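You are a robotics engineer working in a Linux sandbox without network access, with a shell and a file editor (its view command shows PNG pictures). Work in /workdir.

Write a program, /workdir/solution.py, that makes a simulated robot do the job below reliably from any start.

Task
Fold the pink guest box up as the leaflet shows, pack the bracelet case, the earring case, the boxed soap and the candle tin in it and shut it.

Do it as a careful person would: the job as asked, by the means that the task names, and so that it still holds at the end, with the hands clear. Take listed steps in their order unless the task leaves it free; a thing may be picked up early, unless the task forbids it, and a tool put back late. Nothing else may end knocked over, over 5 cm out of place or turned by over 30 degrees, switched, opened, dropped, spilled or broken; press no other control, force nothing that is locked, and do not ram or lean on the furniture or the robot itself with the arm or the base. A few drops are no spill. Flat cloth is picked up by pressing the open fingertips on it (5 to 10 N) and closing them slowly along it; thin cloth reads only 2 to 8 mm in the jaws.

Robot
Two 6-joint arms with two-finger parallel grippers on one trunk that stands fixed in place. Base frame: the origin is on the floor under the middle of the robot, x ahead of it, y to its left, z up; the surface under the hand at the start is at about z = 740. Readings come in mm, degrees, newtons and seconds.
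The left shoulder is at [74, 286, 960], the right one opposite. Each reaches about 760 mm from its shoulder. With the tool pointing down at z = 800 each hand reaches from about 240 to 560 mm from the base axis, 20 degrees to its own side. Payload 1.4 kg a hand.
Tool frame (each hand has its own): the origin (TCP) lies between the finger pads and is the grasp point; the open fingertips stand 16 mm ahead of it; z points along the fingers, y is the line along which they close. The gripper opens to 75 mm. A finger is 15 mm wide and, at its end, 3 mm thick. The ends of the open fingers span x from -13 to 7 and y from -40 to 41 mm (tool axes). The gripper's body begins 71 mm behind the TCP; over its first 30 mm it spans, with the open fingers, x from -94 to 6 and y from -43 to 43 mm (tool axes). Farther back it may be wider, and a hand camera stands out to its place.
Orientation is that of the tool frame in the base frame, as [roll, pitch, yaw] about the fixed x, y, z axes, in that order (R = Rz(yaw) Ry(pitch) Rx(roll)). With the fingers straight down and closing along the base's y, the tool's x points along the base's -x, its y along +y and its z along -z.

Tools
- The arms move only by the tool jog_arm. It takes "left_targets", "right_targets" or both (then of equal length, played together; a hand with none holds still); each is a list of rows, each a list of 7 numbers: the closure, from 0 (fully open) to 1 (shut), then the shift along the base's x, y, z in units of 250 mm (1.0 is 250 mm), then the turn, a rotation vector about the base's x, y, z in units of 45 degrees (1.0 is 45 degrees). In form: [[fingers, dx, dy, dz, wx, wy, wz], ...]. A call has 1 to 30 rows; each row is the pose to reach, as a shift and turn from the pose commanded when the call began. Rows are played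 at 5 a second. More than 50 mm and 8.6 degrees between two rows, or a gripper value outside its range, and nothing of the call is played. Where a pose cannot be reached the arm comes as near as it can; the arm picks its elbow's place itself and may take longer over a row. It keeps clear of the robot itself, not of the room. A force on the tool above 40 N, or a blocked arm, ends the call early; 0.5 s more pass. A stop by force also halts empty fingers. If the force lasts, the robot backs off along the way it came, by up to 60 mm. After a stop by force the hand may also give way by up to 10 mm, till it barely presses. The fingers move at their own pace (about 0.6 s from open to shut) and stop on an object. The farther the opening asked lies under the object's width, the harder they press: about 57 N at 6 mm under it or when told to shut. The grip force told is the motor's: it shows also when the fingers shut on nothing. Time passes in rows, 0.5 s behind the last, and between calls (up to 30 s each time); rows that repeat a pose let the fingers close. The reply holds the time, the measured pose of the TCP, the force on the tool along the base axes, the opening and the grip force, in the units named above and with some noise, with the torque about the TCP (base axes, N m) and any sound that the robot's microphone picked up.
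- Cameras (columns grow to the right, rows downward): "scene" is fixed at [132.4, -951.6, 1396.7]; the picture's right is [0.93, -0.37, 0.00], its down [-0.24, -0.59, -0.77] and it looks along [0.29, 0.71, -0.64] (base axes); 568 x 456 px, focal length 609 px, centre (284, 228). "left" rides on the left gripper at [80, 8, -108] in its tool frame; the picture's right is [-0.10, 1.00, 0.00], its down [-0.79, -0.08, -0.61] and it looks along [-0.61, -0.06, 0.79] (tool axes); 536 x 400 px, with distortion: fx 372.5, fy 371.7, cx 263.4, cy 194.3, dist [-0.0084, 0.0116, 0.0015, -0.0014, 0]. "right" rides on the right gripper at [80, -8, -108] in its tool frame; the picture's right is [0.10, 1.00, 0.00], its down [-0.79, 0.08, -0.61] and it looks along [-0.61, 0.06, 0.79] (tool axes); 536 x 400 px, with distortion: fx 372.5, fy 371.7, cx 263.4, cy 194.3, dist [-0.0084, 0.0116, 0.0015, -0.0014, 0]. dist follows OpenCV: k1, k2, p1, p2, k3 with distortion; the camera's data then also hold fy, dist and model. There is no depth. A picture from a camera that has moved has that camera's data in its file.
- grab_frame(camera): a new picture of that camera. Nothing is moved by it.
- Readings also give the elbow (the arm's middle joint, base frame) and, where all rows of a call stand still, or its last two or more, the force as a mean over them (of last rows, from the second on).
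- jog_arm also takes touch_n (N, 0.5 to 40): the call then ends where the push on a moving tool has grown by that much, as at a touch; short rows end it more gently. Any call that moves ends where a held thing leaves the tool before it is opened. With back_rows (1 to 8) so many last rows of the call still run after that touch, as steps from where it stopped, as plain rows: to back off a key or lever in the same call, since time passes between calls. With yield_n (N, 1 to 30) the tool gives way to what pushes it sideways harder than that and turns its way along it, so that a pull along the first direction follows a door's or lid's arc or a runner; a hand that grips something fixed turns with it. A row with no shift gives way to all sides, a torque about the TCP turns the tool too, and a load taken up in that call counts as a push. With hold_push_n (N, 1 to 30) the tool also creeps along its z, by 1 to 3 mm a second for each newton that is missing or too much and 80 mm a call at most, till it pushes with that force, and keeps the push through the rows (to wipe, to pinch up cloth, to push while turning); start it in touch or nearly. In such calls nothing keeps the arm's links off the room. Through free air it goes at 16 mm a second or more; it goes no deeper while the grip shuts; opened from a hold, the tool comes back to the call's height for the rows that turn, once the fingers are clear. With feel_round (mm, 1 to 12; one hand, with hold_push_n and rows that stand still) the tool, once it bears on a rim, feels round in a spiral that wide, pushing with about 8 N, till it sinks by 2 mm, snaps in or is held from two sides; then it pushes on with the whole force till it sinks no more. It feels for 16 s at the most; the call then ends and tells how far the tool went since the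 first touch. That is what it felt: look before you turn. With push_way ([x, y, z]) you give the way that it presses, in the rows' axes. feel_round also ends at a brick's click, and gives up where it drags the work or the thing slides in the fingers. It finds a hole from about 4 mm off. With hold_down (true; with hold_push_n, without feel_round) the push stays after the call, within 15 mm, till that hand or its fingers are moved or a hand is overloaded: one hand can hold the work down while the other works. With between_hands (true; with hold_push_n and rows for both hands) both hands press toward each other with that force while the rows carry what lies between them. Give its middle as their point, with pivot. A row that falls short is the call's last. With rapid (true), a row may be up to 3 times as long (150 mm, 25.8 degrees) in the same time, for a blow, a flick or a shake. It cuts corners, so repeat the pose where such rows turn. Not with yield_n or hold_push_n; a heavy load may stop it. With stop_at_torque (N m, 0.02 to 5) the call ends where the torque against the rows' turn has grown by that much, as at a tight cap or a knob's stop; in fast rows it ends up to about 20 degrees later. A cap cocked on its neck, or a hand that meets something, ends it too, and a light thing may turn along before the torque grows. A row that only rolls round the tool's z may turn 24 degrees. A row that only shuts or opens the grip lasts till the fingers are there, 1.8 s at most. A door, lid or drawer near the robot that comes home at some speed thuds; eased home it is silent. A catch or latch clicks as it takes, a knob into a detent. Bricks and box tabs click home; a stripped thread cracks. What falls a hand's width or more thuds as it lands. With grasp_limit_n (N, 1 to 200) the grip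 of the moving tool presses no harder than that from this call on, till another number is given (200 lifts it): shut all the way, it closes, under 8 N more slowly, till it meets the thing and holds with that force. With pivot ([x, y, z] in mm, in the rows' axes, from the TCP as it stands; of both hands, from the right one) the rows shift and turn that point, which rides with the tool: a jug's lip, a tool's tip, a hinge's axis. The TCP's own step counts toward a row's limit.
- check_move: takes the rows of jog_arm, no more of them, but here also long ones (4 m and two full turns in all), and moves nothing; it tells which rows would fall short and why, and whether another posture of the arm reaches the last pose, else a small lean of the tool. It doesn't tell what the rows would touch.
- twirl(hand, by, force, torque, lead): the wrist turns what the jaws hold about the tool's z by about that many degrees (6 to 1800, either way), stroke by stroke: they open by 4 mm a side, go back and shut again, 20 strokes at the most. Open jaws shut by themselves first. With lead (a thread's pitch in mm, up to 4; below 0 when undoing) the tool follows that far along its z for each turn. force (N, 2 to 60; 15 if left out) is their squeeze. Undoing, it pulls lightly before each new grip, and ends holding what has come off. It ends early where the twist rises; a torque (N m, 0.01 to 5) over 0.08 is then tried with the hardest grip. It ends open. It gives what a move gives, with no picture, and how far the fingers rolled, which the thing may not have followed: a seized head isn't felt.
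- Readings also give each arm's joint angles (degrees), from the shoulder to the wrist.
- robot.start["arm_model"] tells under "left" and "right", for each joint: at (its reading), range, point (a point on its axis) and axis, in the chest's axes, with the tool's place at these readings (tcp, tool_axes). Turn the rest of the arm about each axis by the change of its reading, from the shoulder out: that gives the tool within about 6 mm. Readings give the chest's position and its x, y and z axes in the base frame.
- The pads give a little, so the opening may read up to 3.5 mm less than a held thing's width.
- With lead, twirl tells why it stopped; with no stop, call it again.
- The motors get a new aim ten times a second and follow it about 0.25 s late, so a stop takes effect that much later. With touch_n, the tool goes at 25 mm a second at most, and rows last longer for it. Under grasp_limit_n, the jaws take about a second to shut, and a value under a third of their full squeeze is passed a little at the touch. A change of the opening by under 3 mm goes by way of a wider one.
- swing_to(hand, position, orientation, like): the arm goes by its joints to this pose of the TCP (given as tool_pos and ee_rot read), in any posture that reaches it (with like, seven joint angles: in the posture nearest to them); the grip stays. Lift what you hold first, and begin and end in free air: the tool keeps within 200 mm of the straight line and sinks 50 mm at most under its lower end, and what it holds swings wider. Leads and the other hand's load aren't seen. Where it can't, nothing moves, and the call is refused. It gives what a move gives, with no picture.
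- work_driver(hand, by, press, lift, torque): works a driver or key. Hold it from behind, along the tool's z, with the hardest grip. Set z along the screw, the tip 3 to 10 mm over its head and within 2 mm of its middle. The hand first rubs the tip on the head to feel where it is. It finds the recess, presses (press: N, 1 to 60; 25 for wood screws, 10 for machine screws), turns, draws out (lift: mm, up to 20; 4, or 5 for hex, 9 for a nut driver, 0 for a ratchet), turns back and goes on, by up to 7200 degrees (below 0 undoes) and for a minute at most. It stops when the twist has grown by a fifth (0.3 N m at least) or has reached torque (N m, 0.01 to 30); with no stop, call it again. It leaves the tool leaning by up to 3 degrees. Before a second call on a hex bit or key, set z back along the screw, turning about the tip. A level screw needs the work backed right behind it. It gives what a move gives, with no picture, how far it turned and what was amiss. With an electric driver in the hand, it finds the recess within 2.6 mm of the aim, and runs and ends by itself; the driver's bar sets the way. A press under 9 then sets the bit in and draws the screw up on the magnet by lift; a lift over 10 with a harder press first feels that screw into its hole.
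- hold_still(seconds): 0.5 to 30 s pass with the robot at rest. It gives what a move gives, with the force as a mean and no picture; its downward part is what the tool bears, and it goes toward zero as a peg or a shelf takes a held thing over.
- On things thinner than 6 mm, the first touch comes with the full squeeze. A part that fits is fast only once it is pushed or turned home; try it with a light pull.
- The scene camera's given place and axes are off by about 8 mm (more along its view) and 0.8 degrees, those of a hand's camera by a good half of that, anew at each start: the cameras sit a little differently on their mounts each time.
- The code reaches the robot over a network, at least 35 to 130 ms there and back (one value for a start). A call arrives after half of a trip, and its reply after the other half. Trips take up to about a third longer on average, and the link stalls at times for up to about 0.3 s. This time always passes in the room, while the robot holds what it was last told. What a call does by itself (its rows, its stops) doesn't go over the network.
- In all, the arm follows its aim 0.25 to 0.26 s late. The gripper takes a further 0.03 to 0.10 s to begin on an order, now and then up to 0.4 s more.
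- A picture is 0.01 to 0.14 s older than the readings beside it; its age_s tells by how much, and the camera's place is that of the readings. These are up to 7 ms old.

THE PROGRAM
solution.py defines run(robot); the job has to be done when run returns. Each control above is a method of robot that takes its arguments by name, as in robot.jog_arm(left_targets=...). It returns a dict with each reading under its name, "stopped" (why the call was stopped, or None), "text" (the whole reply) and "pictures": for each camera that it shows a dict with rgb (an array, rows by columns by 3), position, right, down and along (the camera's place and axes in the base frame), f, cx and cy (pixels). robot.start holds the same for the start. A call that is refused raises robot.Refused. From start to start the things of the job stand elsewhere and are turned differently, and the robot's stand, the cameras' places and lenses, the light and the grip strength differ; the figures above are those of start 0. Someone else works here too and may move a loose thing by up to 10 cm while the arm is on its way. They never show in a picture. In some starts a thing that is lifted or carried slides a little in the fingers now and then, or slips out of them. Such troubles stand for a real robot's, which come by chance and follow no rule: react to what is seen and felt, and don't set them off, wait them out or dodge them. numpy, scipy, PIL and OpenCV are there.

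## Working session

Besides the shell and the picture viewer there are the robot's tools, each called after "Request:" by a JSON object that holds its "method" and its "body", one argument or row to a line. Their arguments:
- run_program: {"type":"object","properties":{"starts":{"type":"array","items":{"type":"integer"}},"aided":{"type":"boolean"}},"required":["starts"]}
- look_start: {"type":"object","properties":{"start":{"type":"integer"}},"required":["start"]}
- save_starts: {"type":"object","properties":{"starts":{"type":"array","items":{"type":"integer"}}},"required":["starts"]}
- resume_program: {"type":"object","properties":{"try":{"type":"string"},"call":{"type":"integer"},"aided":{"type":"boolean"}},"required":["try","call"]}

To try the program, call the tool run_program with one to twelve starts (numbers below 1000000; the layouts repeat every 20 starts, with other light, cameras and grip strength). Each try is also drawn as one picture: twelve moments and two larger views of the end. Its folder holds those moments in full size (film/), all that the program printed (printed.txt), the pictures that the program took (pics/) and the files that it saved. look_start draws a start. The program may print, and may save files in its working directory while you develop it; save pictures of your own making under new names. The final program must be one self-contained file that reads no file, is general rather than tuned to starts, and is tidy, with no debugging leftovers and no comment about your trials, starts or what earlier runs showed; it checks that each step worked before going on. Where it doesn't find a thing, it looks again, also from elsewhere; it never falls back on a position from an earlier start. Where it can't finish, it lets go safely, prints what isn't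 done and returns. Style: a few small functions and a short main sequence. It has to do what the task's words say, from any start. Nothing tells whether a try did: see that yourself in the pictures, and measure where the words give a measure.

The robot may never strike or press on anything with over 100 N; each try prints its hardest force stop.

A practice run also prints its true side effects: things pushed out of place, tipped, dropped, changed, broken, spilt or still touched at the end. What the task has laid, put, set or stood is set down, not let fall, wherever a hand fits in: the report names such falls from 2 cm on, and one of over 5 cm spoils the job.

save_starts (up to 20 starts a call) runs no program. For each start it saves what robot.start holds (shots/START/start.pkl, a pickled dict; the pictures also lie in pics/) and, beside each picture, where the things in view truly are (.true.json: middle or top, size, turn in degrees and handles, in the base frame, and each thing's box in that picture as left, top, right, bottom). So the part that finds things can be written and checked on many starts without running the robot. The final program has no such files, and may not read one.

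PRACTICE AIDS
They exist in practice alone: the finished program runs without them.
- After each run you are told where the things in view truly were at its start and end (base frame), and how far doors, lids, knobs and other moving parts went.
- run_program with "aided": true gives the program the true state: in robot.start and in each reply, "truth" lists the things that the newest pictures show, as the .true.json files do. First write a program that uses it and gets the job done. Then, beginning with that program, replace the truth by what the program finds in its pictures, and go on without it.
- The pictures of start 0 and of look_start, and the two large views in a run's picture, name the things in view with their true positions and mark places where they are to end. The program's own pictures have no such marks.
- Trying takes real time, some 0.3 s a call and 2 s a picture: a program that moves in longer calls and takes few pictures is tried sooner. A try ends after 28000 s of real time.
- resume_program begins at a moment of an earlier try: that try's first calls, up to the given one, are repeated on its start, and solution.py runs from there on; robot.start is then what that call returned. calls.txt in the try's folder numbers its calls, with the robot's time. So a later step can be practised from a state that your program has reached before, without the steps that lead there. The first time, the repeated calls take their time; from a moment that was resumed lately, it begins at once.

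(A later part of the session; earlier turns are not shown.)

View /workdir/w/a.png

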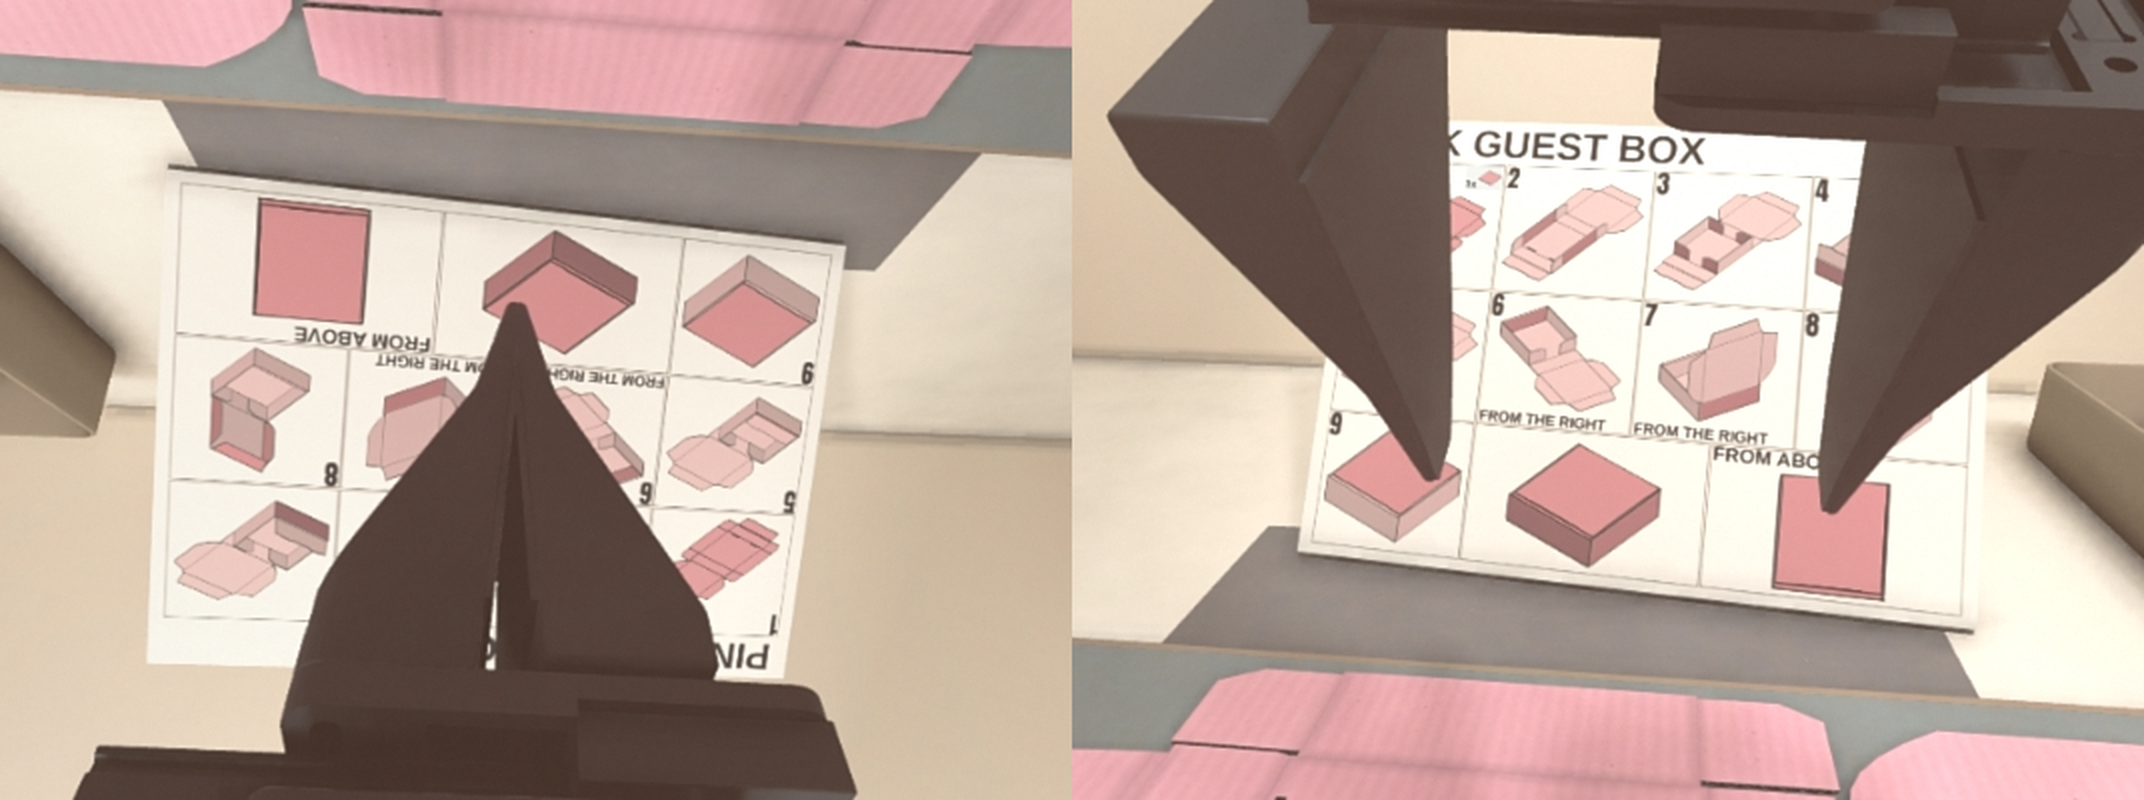

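```bash
cd /workdir; cat > w/kin.py <<'E'
import numpy as np
from scipy.spatial.transform import Rotation as Rot
np.set_printoptions(precision=2,suppress=True,linewidth=160)
SIGN={'left':-1.,'right':1.}
LO=np.array([-148,-88,2,-88,2,-118.]); HI=np.array([173,118,175,88,178,118.])
def chain(h):
    s=SIGN[h]; y=-300*s
    ax=np.array([[0,0,s],[0,1,0],[0,1,0],[0,1,0],[s,0,0],[0,0,s]],float)
    pt=np.array([[60,y,960],[80,y,960],[80,y,1224],[20,y,1469],[20,y,1543],[20,y,1578]],float)
    return ax,pt,np.array([64,y,1709.3])
CH={h:chain(h) for h in SIGN}
def rot(v):
    v=np.asarray(v,float); a=np.sqrt(v@v)
    if a<1e-12: return np.eye(3)
    x,y,z=v/a; K=np.array([[0,-z,y],[z,0,-x],[-y,x,0]])
    return np.eye(3)+np.sin(a)*K+(1-np.cos(a))*K@K
def rv(R): return Rot.from_matrix(R).as_rotvec()
def Rx(d): return rot([np.radians(d),0,0])
def Ry(d): return rot([0,np.radians(d),0])
def Rz(d): return rot([0,0,np.radians(d)])
def fk(h,q,full=False):
    ax,pt,tcp=CH[h]; R=np.eye(3); t=np.zeros(3); A=[];P=[]
    qq=np.radians(np.asarray(q,float)-[0,0,0,0,90,0])
    for a,p,x in zip(ax,pt,qq):
        A.append(R@a);P.append(R@p+t)
        M=rot(a*x); t=t+R@(p-M@p); R=R@M
    p=R@tcp+t
    if full: return p,R,np.array(A),np.array(P)
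    return p,R
def jac(h,q):
    p,R,A,P=fk(h,q,True)
    return p,R,np.vstack([np.cross(A,p-P).T,A.T])
def ik(h,p,R,q0=None,it=40):
    if q0 is None:
        s=SIGN[h]; az=np.degrees(np.arctan2(p[1]+300*s,p[0]-60))*s
        q0=[az,30,90,50,90,az]
    q=np.array(q0,float)
    for _ in range(it):
        pp,RR,J=jac(h,q)
        e=np.r_[p-pp,200*rv(R@RR.T)]; J[3:]*=200
        if e@e<1e-4: break
        d=np.degrees(np.linalg.solve(J.T@J+25*np.eye(6),J.T@e))
        d*=min(1,20/max(1e-9,abs(d).max()))
        q=np.clip(q+d,LO,HI)
    return q,float(np.linalg.norm(e))
DOWN=np.diag([-1.,1,-1])
def joints(r,h): return np.delete(np.array(r[h+'_joint angles']),2)
def pose(r,h): return np.array(r[h+'_tool_pos']),Rot.from_euler('xyz',r[h+'_ee_rot'],degrees=True).as_matrix()
def orient(az,tilt,roll=0):
    """fingers lean from straight down by tilt toward azimuth az; roll 0 has the camera behind/below"""
    return Rz(az)@Ry(-tilt)@DOWN@Rz(roll)
E
cat > w/lib0.py <<'E'
import numpy as np, pickle, time
from kin import *
class Bot:
    def __init__(s,robot):
        s.r=robot; s.last=robot.start; s.cmd={}; s.g={}; s.log=[]
        if 'left_tool_pos' not in s.last: s.last=robot.hold_still(seconds=0.5)
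        for h in SIGN:
            s.cmd[h]=pose(s.last,h); s.g[h]=1-min(75,s.last[h+'_width'])/75
    def q(s,h): return joints(s.last,h)
    def play(s,rows,**kw):
        n=max(len(v) for v in rows.values())
        for h in rows: rows[h]=rows[h]+[rows[h][-1]]*(n-len(rows[h]))
        for i in range(0,n,30):
            a={}
            for h,v in rows.items():
                p0,R0=s.cmd[h]
                a[h+'_targets']=[[float(g),*((p-p0)/250).tolist(),*(rv(R@R0.T)/(np.pi/4)).tolist()] for p,R,g in v[i:i+30]]
            s.last=s.r.jog_arm(**a,**kw)
            for h,v in rows.items():
                p,R,g=v[i:i+30][-1]; s.cmd[h]=(p,R); s.g[h]=g
            if s.last['stopped']:
                print('STOP',s.last['stopped'])
                for h in rows: s.cmd[h]=pose(s.last,h)
                break
        return s.last
    def jrows(s,h,p,R,g=None,step=30,astep=7):
        g=s.g[h] if g is None else g
        q0,e=ik(h,*s.cmd[h],s.q(h)); q1,e=ik(h,np.array(p,float),R,q0)
        if e>0.5:
            q1,e=ik(h,np.array(p,float),R)
        assert e<0.5,(h,p,q1,e)
        n=2
        while True:
            P=[fk(h,q0+(q1-q0)*t) for t in np.linspace(0,1,n)]
            if all(np.linalg.norm(a[0]-b[0])<step and np.degrees(np.linalg.norm(rv(a[1]@b[1].T)))<astep for a,b in zip(P,P[1:])): break
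            n+=1
        return [(a,b,g) for a,b in P[1:]]
    def pic(s,cam,tag=None):
        r=s.r.grab_frame(camera=cam); p=r['pictures'][cam]
        s.log.append(dict(cam=cam,pic=p,state={k:v for k,v in s.last.items() if k!='pictures'},truth=r.get('truth'),cmd=dict(s.cmd),tag=tag))
        return p
    def save(s): pickle.dump(s.log,open('log.pkl','wb'))
E
cat > solution.py <<'E'
import sys; sys.path.insert(0,'/workdir/w')
from lib0 import *
def run(robot):
    b=Bot(robot); rng=np.random.default_rng(1)
    box=[t for t in robot.start['truth'] if t['name']=='pink guest box'][0]; c=np.array(box['centre'])
    park={'left':([330,380,1000],DOWN),'right':([330,-420,1000],DOWN)}
    b.play({h:b.jrows(h,*park[h],g=1) for h in park})
    for h in ['right','left']:
        n=0
        while n<22:
            sh=np.array([60,-300*SIGN[h],0])
            p=c+[rng.uniform(-150,60),rng.uniform(-200,120) if h=='right' else rng.uniform(-20,200),rng.uniform(90,230)]
            az=np.degrees(np.arctan2(*(p-sh)[1::-1]))
            R=rot(np.radians(rng.uniform(-25,25))*np.array([np.cos(np.radians(az)),np.sin(np.radians(az)),0]))@orient(az,rng.uniform(-35,35),rng.uniform(-100,100))
            cam=p+R@[80,0,-108]; al=R@[-.79,0,.61]*0+R@[-.45,0,.89]
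            hit=cam+al*(750-cam[2])/al[2]
            if al[2]>-0.6 or abs(hit[0]-c[0])>80 or not -220<hit[1]-c[1]<110: continue
            q,e=ik(h,p,R)
            if e>0.1 or (q<LO+4).any() or (q>HI-4).any() or q[2]<20: continue
            rows=b.jrows(h,p,R)
            if min(r[0][2] for r in rows)<830: continue
            r=b.play({h:rows+[rows[-1]]*3}); n+=1
            pp,RR=pose(r,h)
            print(h,q,'track',pp-p,np.degrees(rv(RR@R.T)),'fk',fk(h,b.q(h))[0]-pp,r[h+'_ft_force'])
            b.pic(h)
        b.play({h:b.jrows(h,*park[h])})
    b.save()
E
```

```text
(no output)
```

Request:
{"method": "run_program", "body": {
  "starts": [17,6],
  "aided": true
}}

```text
start 17: the program ran to its end; ended at 172 s after 92 calls; force stops 0; side effects: none; picture: runs/003_start17/film.png
truly, at the start (base frame, mm): pink guest box middle [348.0, -28.0, 750.0], turned 180.0 degrees; bracelet case middle [478.0, 340.0, 760.0], turned 69.0 degrees; pink guest box inside top [348.0, -30.0, 752.0], turned 180.0 degrees; earring case middle [278.0, 437.0, 753.0], turned -94.0 degrees; boxed soap middle [210.0, 180.0, 760.0], turned 60.0 degrees; candle tin middle [366.0, -557.0, 753.0], turned 57.0 degrees; pink guest box inner wall middle [348.0, 149.0, 750.0], turned to 0.0 degrees (shut 90.0, open 0.0); pink guest box wall top middle [348.0, 120.0, 750.0], turned to -0.0 degrees (shut 90.0, open 0.0); pink guest box front wall middle [348.0, 90.0, 750.0], turned to -0.0 degrees (shut 90.0, open 0.0); pink guest box lid flap middle [348.0, -368.0, 750.0], turned to 0.0 degrees (shut 90.0, open 0.0); pink guest box right front ear middle [235.0, 89.0, 750.0], turned to -0.0 degrees (shut 90.0, open 0.0); pink guest box left front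 ear middle [461.0, 89.0, 750.0], turned to -0.0 degrees (shut 90.0, open 0.0); pink guest box right lid wing middle [245.0, -263.0, 750.0], turned to 0.0 degrees (shut 90.0, open 0.0); pink guest box lid middle [348.0, -260.0, 750.0], turned to 0.0 degrees (shut 90.0, open 0.0); pink guest box right side middle [235.0, -28.0, 750.0], turned to 0.0 degrees (shut 90.0, open 0.0); packing board middle [348.0, -50.0, 744.0], turned -90.0 degrees
truly, at the end (base frame, mm): pink guest box middle [348.0, -28.0, 750.0], turned 180.0 degrees; bracelet case middle [478.0, 340.0, 760.0], turned 69.0 degrees; earring case middle [278.0, 437.0, 753.0], turned -94.0 degrees; boxed soap middle [210.0, 180.0, 760.0], turned 60.0 degrees; candle tin middle [366.0, -557.0, 753.0], turned 57.0 degrees; pink guest box lid flap middle [348.0, -368.0, 750.0], turned to 0.0 degrees (shut 90.0, open 0.0); pink guest box lid middle [348.0, -260.0, 750.0], turned to 0.0 degrees (shut 90.0, open 0.0); pink guest box right lid wing middle [245.0, -263.0, 750.0], turned to 0.0 degrees (shut 90.0, open 0.0); pink guest box left lid wing middle [451.0, -263.0, 750.0], turned to 0.0 degrees (shut 90.0, open 0.0); pink guest box inner wall middle [348.0, 149.0, 750.0], turned to 0.0 degrees (shut 90.0, open 0.0); pink guest box wall top middle [348.0, 120.0, 750.0], turned to -0.0 degrees (shut 90.0, open 0.0); pink polishing cloth middle [591.0, -534.0, 779.0]; pink guest box back wall middle [348.0, -147.0, 750.0], turned to -0.0 degrees (shut 90.0, open 0.0); pink guest box front wall middle [348.0, 90.0, 750.0], turned to -0.0 degrees (shut 90.0, open 0.0); pink guest box left back ear middle [461.0, -146.0, 750.0], turned to 0.0 degrees (shut 90.0, open 0.0); pink guest box right front ear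 middle [235.0, 89.0, 750.0], turned to -0.0 degrees (shut 90.0, open 0.0)
truly, parts that move: pink guest box inner wall turns from 90 (shut) to 0 (open) degrees: 0 at the start, 0 to 0 on the way, 0 at the end; pink guest box wall top turns from 90 (shut) to 0 (open) degrees: -0 at the start, -0 to -0 on the way, -0 at the end; pink guest box front wall turns from 90 (shut) to 0 (open) degrees: -0 at the start, -0 to -0 on the way, -0 at the end; pink guest box lid flap turns from 90 (shut) to 0 (open) degrees: 0 at the start, 0 to 0 on the way, 0 at the end; pink guest box right front ear turns from 90 (shut) to 0 (open) degrees: -0 at the start, -0 to -0 on the way, -0 at the end; pink guest box left front ear turns from 90 (shut) to 0 (open) degrees: -0 at the start, -0 to -0 on the way, -0 at the end; pink guest box right lid wing turns from 90 (shut) to 0 (open) degrees: 0 at the start, 0 to 0 on the way, 0 at the end; pink guest box lid turns from 90 (shut) to 0 (open) degrees: 0 at the start, 0 to 0 on the way, 0 at the end
 53.83  79.54 -64.65] track [1.11 1.45 1.66] [ 0.03 -0.26  0.29] fk [-0.09 -0.35  0.38] [0.6, -0.7, 0.0]
left [45.4  10.96 99.95 53.49 79.14 21.18] track [-0.18 -1.02 -1.27] [ 0.15  0.01 -0.35] fk [ 0.07  0.31 -0.39] [0.3, -1.9, -0.6]
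left [ 43.49   0.06 108.58  56.18  85.64 -46.11] track [-0.77 -1.64 -0.57] [-0.14  0.25  0.19] fk [-0.03 -0.01 -0.26] [0.4, -1.8, 0.5]
left [29.41 44.41 69.9  73.97 71.92 63.57] track [-0.09  0.3   0.06] [ 0.02 -0.25 -0.56] fk [-0.42 -0.07  0.01] [-0.6, -0.2, 1.3]
left [ 34.7   12.53 103.47  56.89  68.1  -52.62] track [ 0.18  0.49 -1.17] [0.37 0.1  0.27] fk [ 0.1  -0.07 -0.08] [1.8, -0.5, 0.7]
left [ 43.97  26.58  81.08  61.09  70.99 -31.76] track [-0.03 -0.41  0.65] [-0.37 -0.12 -0.36] fk [ 0.18  0.47 -0.36] [-1.1, 2.2, -1.0]
left [45.7  52.43 58.15 83.91 78.52 61.94] track [-0.05  0.1   1.54] [-0.49 -0.09 -0.21] fk [0.17 0.09 0.06] [-1.6, 1.7, 0.0]
left [ 67.17  33.68  81.89  62.26 115.11  -6.05] track [-0.5  -0.03 -3.25] [0.16 0.46 0.64] fk [ 0.45 -0.07  0.19] [1.2, -2.5, 0.1]
left [ 34.97  14.82 122.27  18.25  80.77  34.87] track [-0.08 -0.19 -1.97] [ 0.34  0.01 -0.39] fk [ 0.05 -0.19 -0.18] [1.7, -1.6, 0.2]
left [ 41.72   0.83 128.67  31.52  91.25  37.51] track [ 1.91 -0.51 -1.4 ] [-0.21  0.1  -0.17] fk [ 0.07 -0.07 -0.11] [1.9, -1.1, -0.1]
left [ 32.12  17.24 102.17  48.1   86.95  47.17] track [-0.5   1.15 -0.21] [ 0.07 -0.45 -0.44] fk [-0.12 -0.21  0.32] [-1.6, 0.8, -0.4]
left [ 46.92  37.85  79.34  63.9   89.28 -87.27] track [-0.61  0.72  0.71] [-0.18 -0.14  0.27] fk [ 0.34 -0.2   0.53] [3.3, -3.6, 1.3]
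left [ 72.05  20.25  91.73  60.89 107.44  -9.15] track [-0.11 -0.45 -2.36] [ 0.13  0.55 -0.34] fk [ 0.39 -0.22  0.13] [1.5, -2.2, 0.4]
left [ 62.2    9.24 113.18  47.78 107.29  21.69] track [-0.73 -0.2  -0.88] [ 0.28  0.09 -0.53] fk [-0.13  0.16  0.06] [0.1, -1.9, -0.3]
left [48.55 42.99 52.7  81.39 94.05 15.82] track [ 0.   -0.65  1.37] [-0.08 -0.29  0.04] fk [0.19 0.43 0.1 ] [-0.2, -0.6, 0.0]
left [ 52.64   8.92 115.23  43.61  90.58 -52.08] track [-0.01  1.01 -0.81] [0.29 0.19 0.35] fk [ 0.19 -0.07 -0.18] [1.4, -1.4, 0.6]
left [ 50.54  52.18  59.24  63.48  90.82 -19.23] track [ 0.1  -0.82  2.14] [-0.26 -0.03 -0.27] fk [ 0.42  0.49 -0.2 ] [-2.8, 3.2, -0.4]
left [ 28.1   19.02  81.59  81.16  81.58 -95.96] track [ 0.73 -0.03 -1.9 ] [0.32 0.02 0.14] fk [-0.02  0.08 -0.25] [0.0, -0.1, 0.2]
left [ 57.07  40.21  84.47  51.43 108.79 -84.79] track [-0.73 -0.72  1.77] [-0.36  0.21 -0.17] fk [-0.1  -0.18 -0.26] [0.1, 0.4, 0.6]

start 6: the program ran to its end; ended at 173 s after 93 calls; force stops 0; side effects: none; picture: runs/003_start6/film.png
truly, at the start (base frame, mm): pink guest box middle [448.0, -28.0, 750.0], turned 179.0 degrees; bracelet case middle [542.0, 348.0, 760.0], turned -179.0 degrees; pink guest box inside top [448.0, -30.0, 752.0], turned 179.0 degrees; earring case middle [311.0, 179.0, 762.0], turned -176.0 degrees; boxed soap middle [405.0, 372.0, 760.0], turned 118.0 degrees; candle tin middle [414.0, -431.0, 762.0], turned -20.0 degrees; pink guest box right front ear middle [338.0, 92.0, 750.0], turned to -0.0 degrees (shut 90.0, open 0.0); pink guest box lid flap middle [441.0, -368.0, 750.0], turned to 0.0 degrees (shut 90.0, open 0.0); pink guest box inner wall middle [452.0, 149.0, 750.0], turned to 0.0 degrees (shut 90.0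, open 0.0); pink guest box wall top middle [451.0, 120.0, 750.0], turned to -0.0 degrees (shut 90.0, open 0.0); pink guest box right lid wing middle [340.0, -261.0, 750.0], turned to 0.0 degrees (shut 90.0, open 0.0); pink guest box front wall middle [451.0, 90.0, 750.0], turned to -0.0 degrees (shut 90.0, open 0.0); pink guest box right side middle [335.0, -26.0, 750.0], turned to 0.0 degrees (shut 90.0, open 0.0); pink guest box lid middle [443.0, -259.0, 750.0], turned to 0.0 degrees (shut 90.0, open 0.0); packing board middle [448.0, -50.0, 744.0], turned -91.0 degrees; pink guest box left front ear middle [564.0, 87.0, 750.0], turned to -0.0 degrees (shut 90.0, open 0.0)
truly, at the end (base frame, mm): pink guest box middle [448.0, -28.0, 750.0], turned 179.0 degrees; bracelet case middle [542.0, 348.0, 760.0], turned -179.0 degrees; pink guest box inside top [448.0, -30.0, 752.0], turned 179.0 degrees; earring case middle [311.0, 179.0, 762.0], turned -176.0 degrees; boxed soap middle [405.0, 372.0, 760.0], turned 118.0 degrees; candle tin middle [414.0, -431.0, 762.0], turned -20.0 degrees; pink guest box lid flap middle [441.0, -368.0, 750.0], turned to 0.0 degrees (shut 90.0, open 0.0); pink guest box right lid wing middle [340.0, -261.0, 750.0], turned to 0.0 degrees (shut 90.0, open 0.0); pink guest box lid middle [443.0, -259.0, 750.0], turned to 0.0 degrees (shut 90.0, open 0.0); pink guest box inner wall middle [452.0, 149.0, 750.0], turned to 0.0 degrees (shut 90.0, open 0.0); pink guest box left lid wing middle [546.0, -265.0, 750.0], turned to 0.0 degrees (shut 90.0, open 0.0); pink guest box right back ear middle [333.0, -143.0, 750.0], turned to 0.0 degrees (shut 90.0, open 0.0); pink guest box wall top middle [451.0, 120.0, 750.0], turned to -0.0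 degrees (shut 90.0, open 0.0); pink guest box right front ear middle [338.0, 92.0, 750.0], turned to -0.0 degrees (shut 90.0, open 0.0); pink guest box back wall middle [446.0, -146.0, 750.0], turned to -0.0 degrees (shut 90.0, open 0.0); pink guest box front wall middle [451.0, 90.0, 750.0], turned to -0.0 degrees (shut 90.0, open 0.0)
truly, parts that move: pink guest box right front ear turns from 90 (shut) to 0 (open) degrees: -0 at the start, -0 to -0 on the way, -0 at the end; pink guest box lid flap turns from 90 (shut) to 0 (open) degrees: 0 at the start, 0 to 0 on the way, 0 at the end; pink guest box inner wall turns from 90 (shut) to 0 (open) degrees: 0 at the start, 0 to 0 on the way, 0 at the end; pink guest box wall top turns from 90 (shut) to 0 (open) degrees: -0 at the start, -0 to -0 on the way, -0 at the end; pink guest box right lid wing turns from 90 (shut) to 0 (open) degrees: 0 at the start, 0 to 0 on the way, 0 at the end; pink guest box front wall turns from 90 (shut) to 0 (open) degrees: -0 at the start, -0 to -0 on the way, -0 at the end; pink guest box right side turns from 90 (shut) to 0 (open) degrees: 0 at the start, 0 to 0 on the way, 0 at the end; pink guest box lid turns from 90 (shut) to 0 (open) degrees: 0 at the start, 0 to 0 on the way, 0 at the end
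   73.15 115.04  -7.68] track [ 0.7  -0.33  1.15] [-0.27 -0.15 -0.1 ] fk [-0.17  0.19  0.05] [-1.2, 2.2, -0.8]
left [ 27.7   29.58 100.83  24.72  81.42  36.29] track [-0.28  0.51 -3.27] [ 0.72  0.13 -0.2 ] fk [ 0.25  0.31 -0.09] [2.1, -0.4, -0.4]
left [ 31.55  16.51 110.29  34.25  91.56  38.43] track [ 1.41 -0.31 -2.8 ] [-0.21 -0.04 -0.01] fk [-0.03  0.05  0.02] [1.4, 0.9, -0.9]
left [ 58.21  32.92  73.13  66.45 107.29 -10.41] track [-1.21  0.25  0.44] [-0.35  0.1   0.35] fk [-0.12 -0.05 -0.29] [-0.5, 1.7, -0.7]
left [ 40.23  10.69 124.21  17.35  80.51 -78.86] track [-0.63 -0.53 -1.23] [0.18 0.29 0.11] fk [-0.11 -0.   -0.05] [1.3, -1.7, 0.1]
left [ 48.14  22.76  95.61  51.49 107.1   20.55] track [ 0.37  0.3  -0.08] [-0.19 -0.07 -0.06] fk [-0.37 -0.18  0.21] [-1.2, 1.9, -0.7]
left [ 40.98  24.54  94.67  48.53  90.32 -53.31] track [-1.21  0.51  1.19] [ 0.32 -0.17  0.19] fk [-0.35  0.14 -0.1 ] [-0.7, -0.4, -0.8]
left [ 33.39  26.95  98.86  41.69  68.22 -82.83] track [0.65 0.17 2.98] [ 0.2  -0.13  0.37] fk [ 0.36  0.4  -0.28] [-0.4, 0.6, 0.4]
left [ 40.59  33.21  83.47  63.37 102.43 -84.24] track [-0.51  1.09 -0.1 ] [-0.49  0.12  0.16] fk [-0.11  0.59 -0.4 ] [-1.1, 1.8, -0.2]
left [ 47.5   59.81  48.79  66.89 108.65 -86.71] track [0.07 0.48 2.27] [-0.51  0.01  0.42] fk [0.23 0.5  0.11] [-2.5, 3.6, -0.4]
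left [ 16.19  15.21 115.35  22.39  61.29  67.15] track [ 0.35  0.78 -1.9 ] [ 0.3   0.16 -0.09] fk [ 0.49  0.15 -0.08] [1.4, -0.3, 0.0]
left [ 35.83  25.61  80.33  64.62  93.19 -59.21] track [0.07 0.12 1.62] [-0.29  0.06  0.36] fk [0.14 0.1  0.38] [-2.0, 1.2, -0.8]
left [40.14 33.14 77.1  46.27 79.79  6.26] track [0.43 2.14 2.72] [ 0.07 -0.24 -0.14] fk [ 0.23  0.73 -0.26] [-1.5, 2.1, -0.5]
left [25.99 43.44 59.09 82.3  76.87 88.18] track [-0.75 -0.28  1.63] [-0.07 -0.44 -0.28] fk [0.14 0.04 0.32] [-3.4, 0.0, -0.5]
left [ 35.66  49.95  62.51  59.33  68.01 -27.61] track [0.31 1.37 1.55] [ 0.07 -0.23  0.29] fk [0.36 0.28 0.14] [-1.8, 2.2, 0.3]
left [ 50.6   36.6   91.77  23.64 112.98 -44.34] track [-0.06  0.93 -3.13] [0.14 0.55 0.21] fk [-0.4  -0.37 -0.45] [0.6, -0.2, -0.3]
left [ 26.43  -5.1  137.18  16.97  75.71  70.97] track [-0.59 -0.35 -0.96] [ 0.73  0.14 -0.22] fk [-0.07  0.14  0.14] [1.2, -1.3, 0.1]
left [ 46.51  27.12  93.08  54.87  96.77 -31.18] track [ 0.02 -0.17  0.94] [-0.27 -0.03  0.36] fk [-0.15  0.4  -0.43] [0.1, 0.7, 0.6]
left [ 52.06  32.12  87.23  34.67 114.85 -68.71] track [-1.27  1.94  1.65] [0.   0.07 0.27] fk [0.01 0.48 0.36] [-0.9, 2.6, 0.2]
```

```bash
cd /workdir; cat > w/mont.py <<'E'
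import sys,glob
from PIL import Image,ImageDraw
def mont(files,out='/workdir/w/a.png',cols=4,scale=1.0,labels=None):
    ims=[Image.open(f).convert('RGB') if isinstance(f,str) else Image.fromarray(f) for f in files]
    w=int(max(i.width for i in ims)*scale);h=int(max(i.height for i in ims)*scale)
    cols=min(cols,len(ims))
    W=Image.new('RGB',(w*cols,h*((len(ims)+cols-1)//cols)))
    for k,(i,f) in enumerate(zip(ims,files)):
        i=i.resize((int(i.width*scale),int(i.height*scale)),Image.LANCZOS)
        lab=labels[k] if labels else (f.split('/')[-1][:-4] if isinstance(f,str) else str(k))
        d=ImageDraw.Draw(i);d.rectangle((0,0,7*len(lab)+4,13),fill=(0,0,0));d.text((2,1),lab,fill=(255,255,0))
        W.paste(i,(w*(k%cols),h*(k//cols)))
    W.save(out)
if __name__=='__main__':
    mont(sys.argv[3:],cols=int(sys.argv[1]),scale=float(sys.argv[2]))
E
python3 w/mont.py 5 0.6 $(ls runs/003_start17/pics/*.png | tail -44 | awk 'NR%2==0' | head -20)
```

```text
(no output)
```

View /workdir/w/a.png

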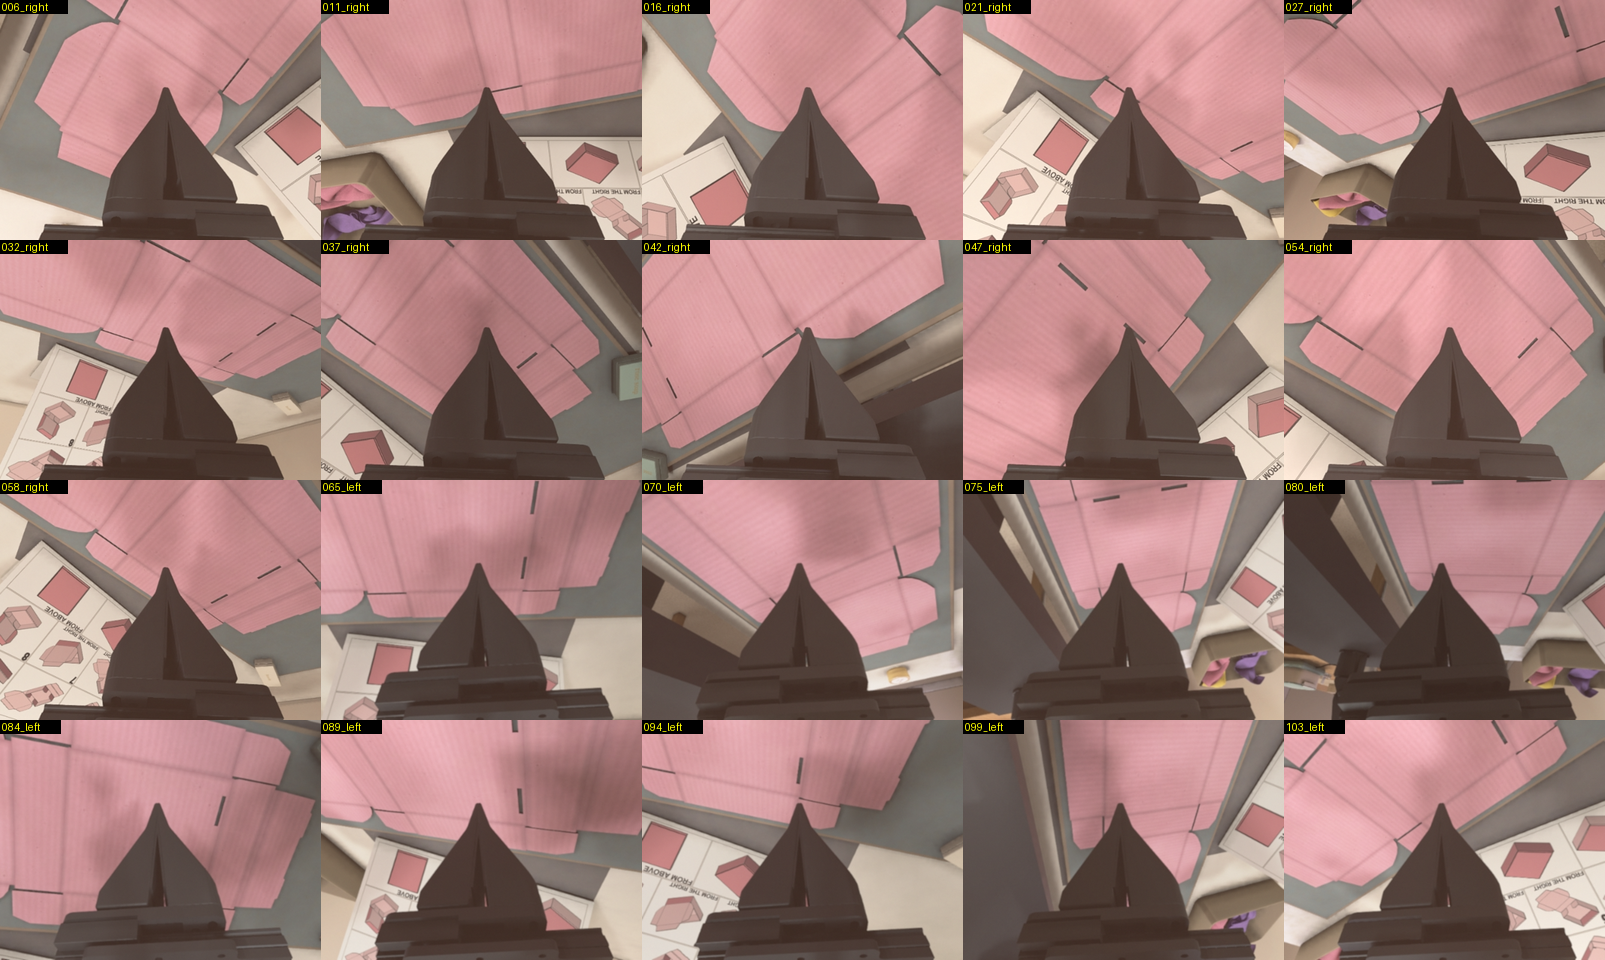

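```bash
cd /workdir; cat > w/rect.py <<'E'
import cv2,numpy as np
im=cv2.imread('shots/0/pics/000_scene.png')
# crease crossings picked in the 3x picture
src=(np.array([[678,597],[950,542],[768,792],[1073,720],[937,1117],[1262,1022],[806,862],[1117,786]],float)+0.5)/3-0.5
dst=np.array([[-87.5,90],[87.5,90],[-87.5,-90],[87.5,-90],[-82,-318],[82,-318],[-84,-145],[84,-145]],float)
H,_=cv2.findHomography(dst,src)
S=3
M=np.array([[0,-1/S,170],[-1/S,0,230],[0,0,1]])
out=cv2.warpPerspective(im,H@M,(620*S,340*S),flags=cv2.INTER_CUBIC|cv2.WARP_INVERSE_MAP)
for y in range(-380,231,20):
    u=int((230-y)*S); cv2.line(out,(u,0),(u,1020),(255,0,0) if y%100==0 else (120,120,120),1); cv2.putText(out,str(y),(u-15,12),0,.4,(0,0,0))
for x in range(-160,161,20):
    v=int((170-x)*S); cv2.line(out,(0,v),(1860,v),(255,0,0) if x%100==0 else (120,120,120),1); cv2.putText(out,str(x),(0,v),0,.4,(0,0,0))
cv2.imwrite('w/a.png',out)
E
python3 w/rect.py
```

```text
(no output)
```

View /workdir/w/a.png

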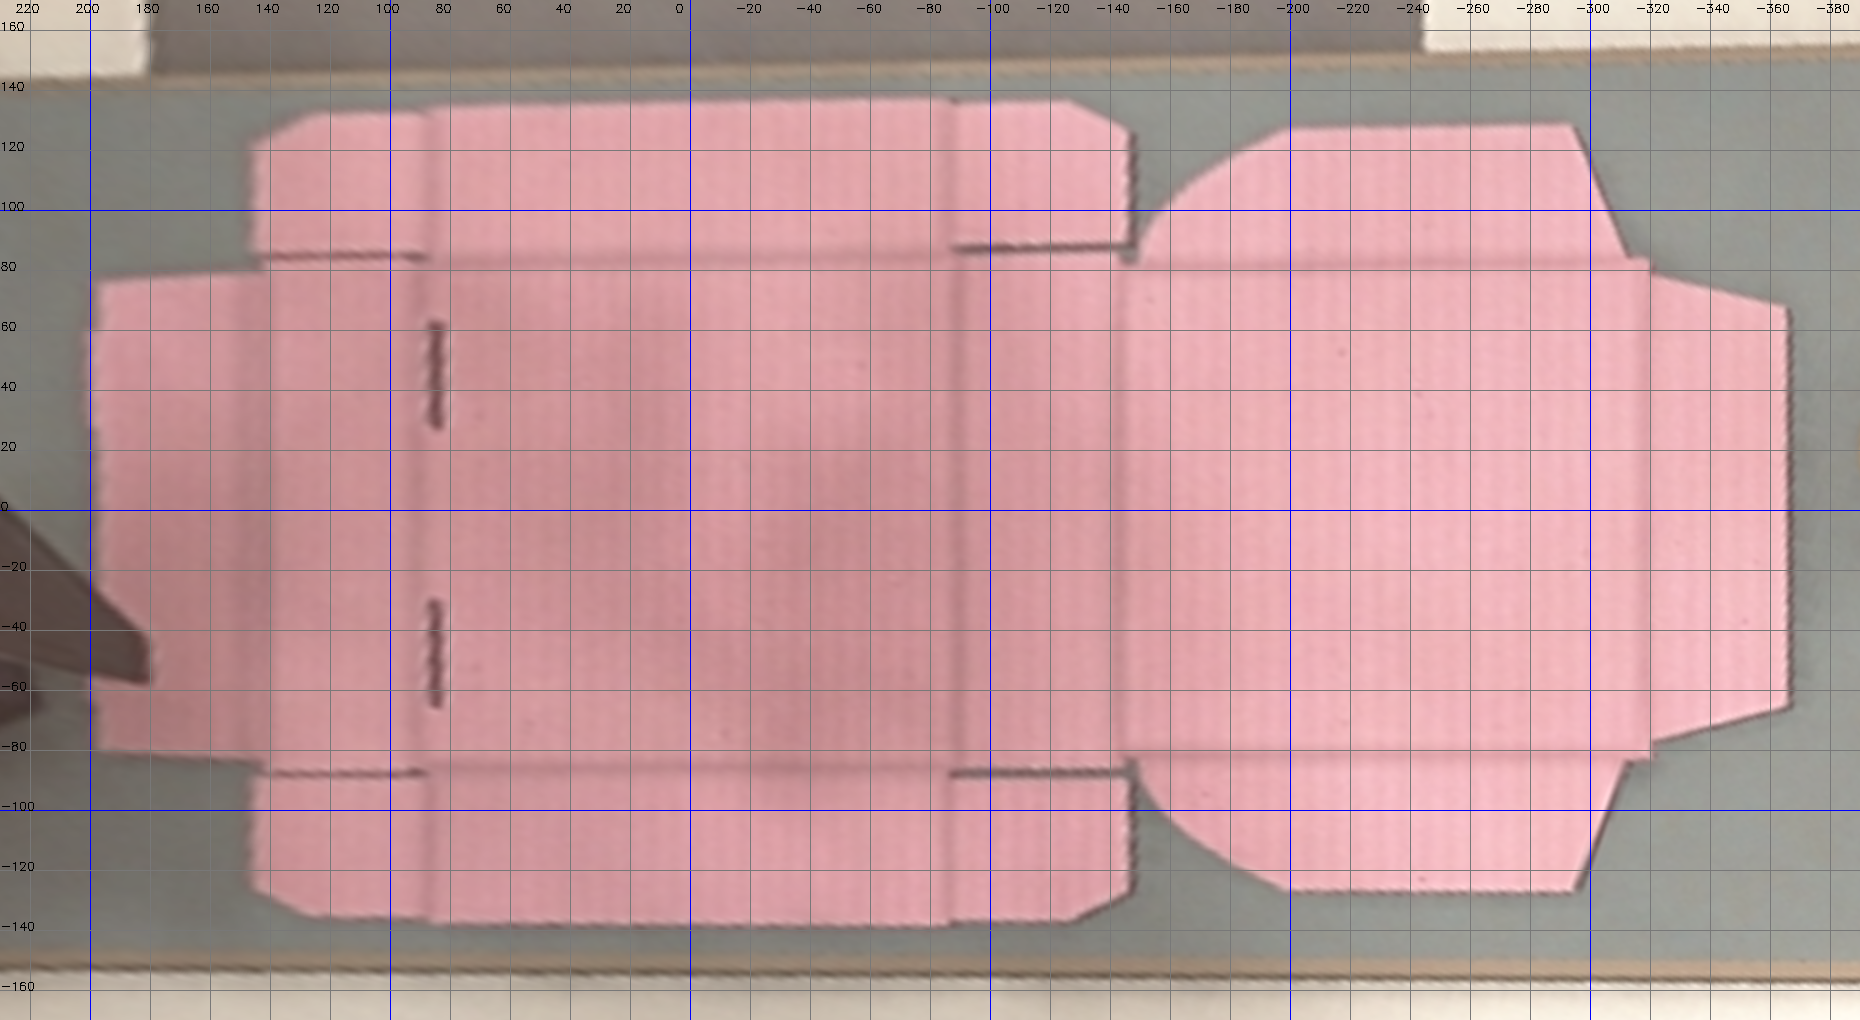

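```bash
cd /workdir; cat > w/vis0.py <<'E'
import numpy as np, cv2
from scipy import ndimage as ndi
from kin import *
HALF=[(0,202),(29,202),(30,205),(62,205),(63,202),(80,202),(84,146),(84,146),(88,147.5),(128,147.5),(138.5,128),(138.5,88),(140,88),(140,-88),(138.5,-88),(138.5,-128),(128,-147.5),(88,-147.5),(84,-148),(100,-157),(116,-176),(128,-198),(128,-295),(84,-312),(84,-319),(78,-319),(67,-364),(0,-364)]
def camT(pic):
    R=np.array([pic['right'],pic['down'],pic['along']],float).T
    u,_,v=np.linalg.svd(R); return np.array(pic['position'],float),u@v
def project(pic,p,R,X):
    c=(X-p)@R; z=np.maximum(c[:,2],1); x=c[:,0]/z; y=c[:,1]/z
    k1,k2,p1,p2,_=pic.get('dist',np.zeros(5)); r=np.minimum(x*x+y*y,2); s=1+k1*r+k2*r*r
    return np.c_[pic['f']*(x*s+2*p1*x*y+p2*(r+2*x*x))+pic['cx'],pic.get('fy',pic['f'])*(y*s+p1*(r+2*y*y)+2*p2*x*y)+pic['cy']]
def rays(pic,R,uv):
    K=np.array([[pic['f'],0,pic['cx']],[0,pic.get('fy',pic['f']),pic['cy']],[0,0,1]])
    n=cv2.undistortPoints(np.asarray(uv,float).reshape(-1,1,2),K,np.asarray(pic.get('dist',np.zeros(5)),float)).reshape(-1,2)
    return np.c_[n,np.ones(len(n))]@R.T
def onplane(pic,p,R,uv,z):
    d=rays(pic,R,uv); return p+d*((z-p[2])/d[:,2])[:,None]
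def sample(img,uv): return ndi.map_coordinates(img,[uv[...,1],uv[...,0]],order=1,cval=np.nan)
E
cat > w/t1.py <<'E'
import sys; sys.path.insert(0,'w')
from vis0 import *; from mont import mont; import pickle
L=pickle.load(open('runs/003_start17/log.pkl','rb'))+pickle.load(open('runs/003_start6/log.pkl','rb'))
ims=[]
for e in [L[0],L[9],L[25],L[50],L[70]]:
    a=cv2.GaussianBlur(e['pic']['rgb'].astype(np.float32),(0,0),0.8)+5
    l=np.log(a)
    f=lambda x,lo,hi: cv2.cvtColor(np.clip((x-lo)/(hi-lo)*255,0,255).astype(np.uint8),cv2.COLOR_GRAY2RGB)
    ims+=[e['pic']['rgb'],f(l[...,0]-l[...,1],-0.1,0.5),f(l[...,0]+l[...,2]-2*l[...,1],-0.2,0.5),f(a[...,0]+a[...,2]-2*a[...,1],-20,80)]
    print([e['pic']['rgb'][v,u] for u,v in [(270,250),(270,30)]])
mont(ims,cols=4,scale=0.7)
E
python3 w/t1.py
```

```text
[array([81, 61, 53], dtype=uint8), array([215, 151, 154], dtype=uint8)]
[array([77, 57, 50], dtype=uint8), array([216, 154, 158], dtype=uint8)]
[array([77, 59, 52], dtype=uint8), array([187, 130, 133], dtype=uint8)]
[array([89, 70, 62], dtype=uint8), array([221, 153, 153], dtype=uint8)]
[array([82, 63, 56], dtype=uint8), array([218, 156, 160], dtype=uint8)]
```

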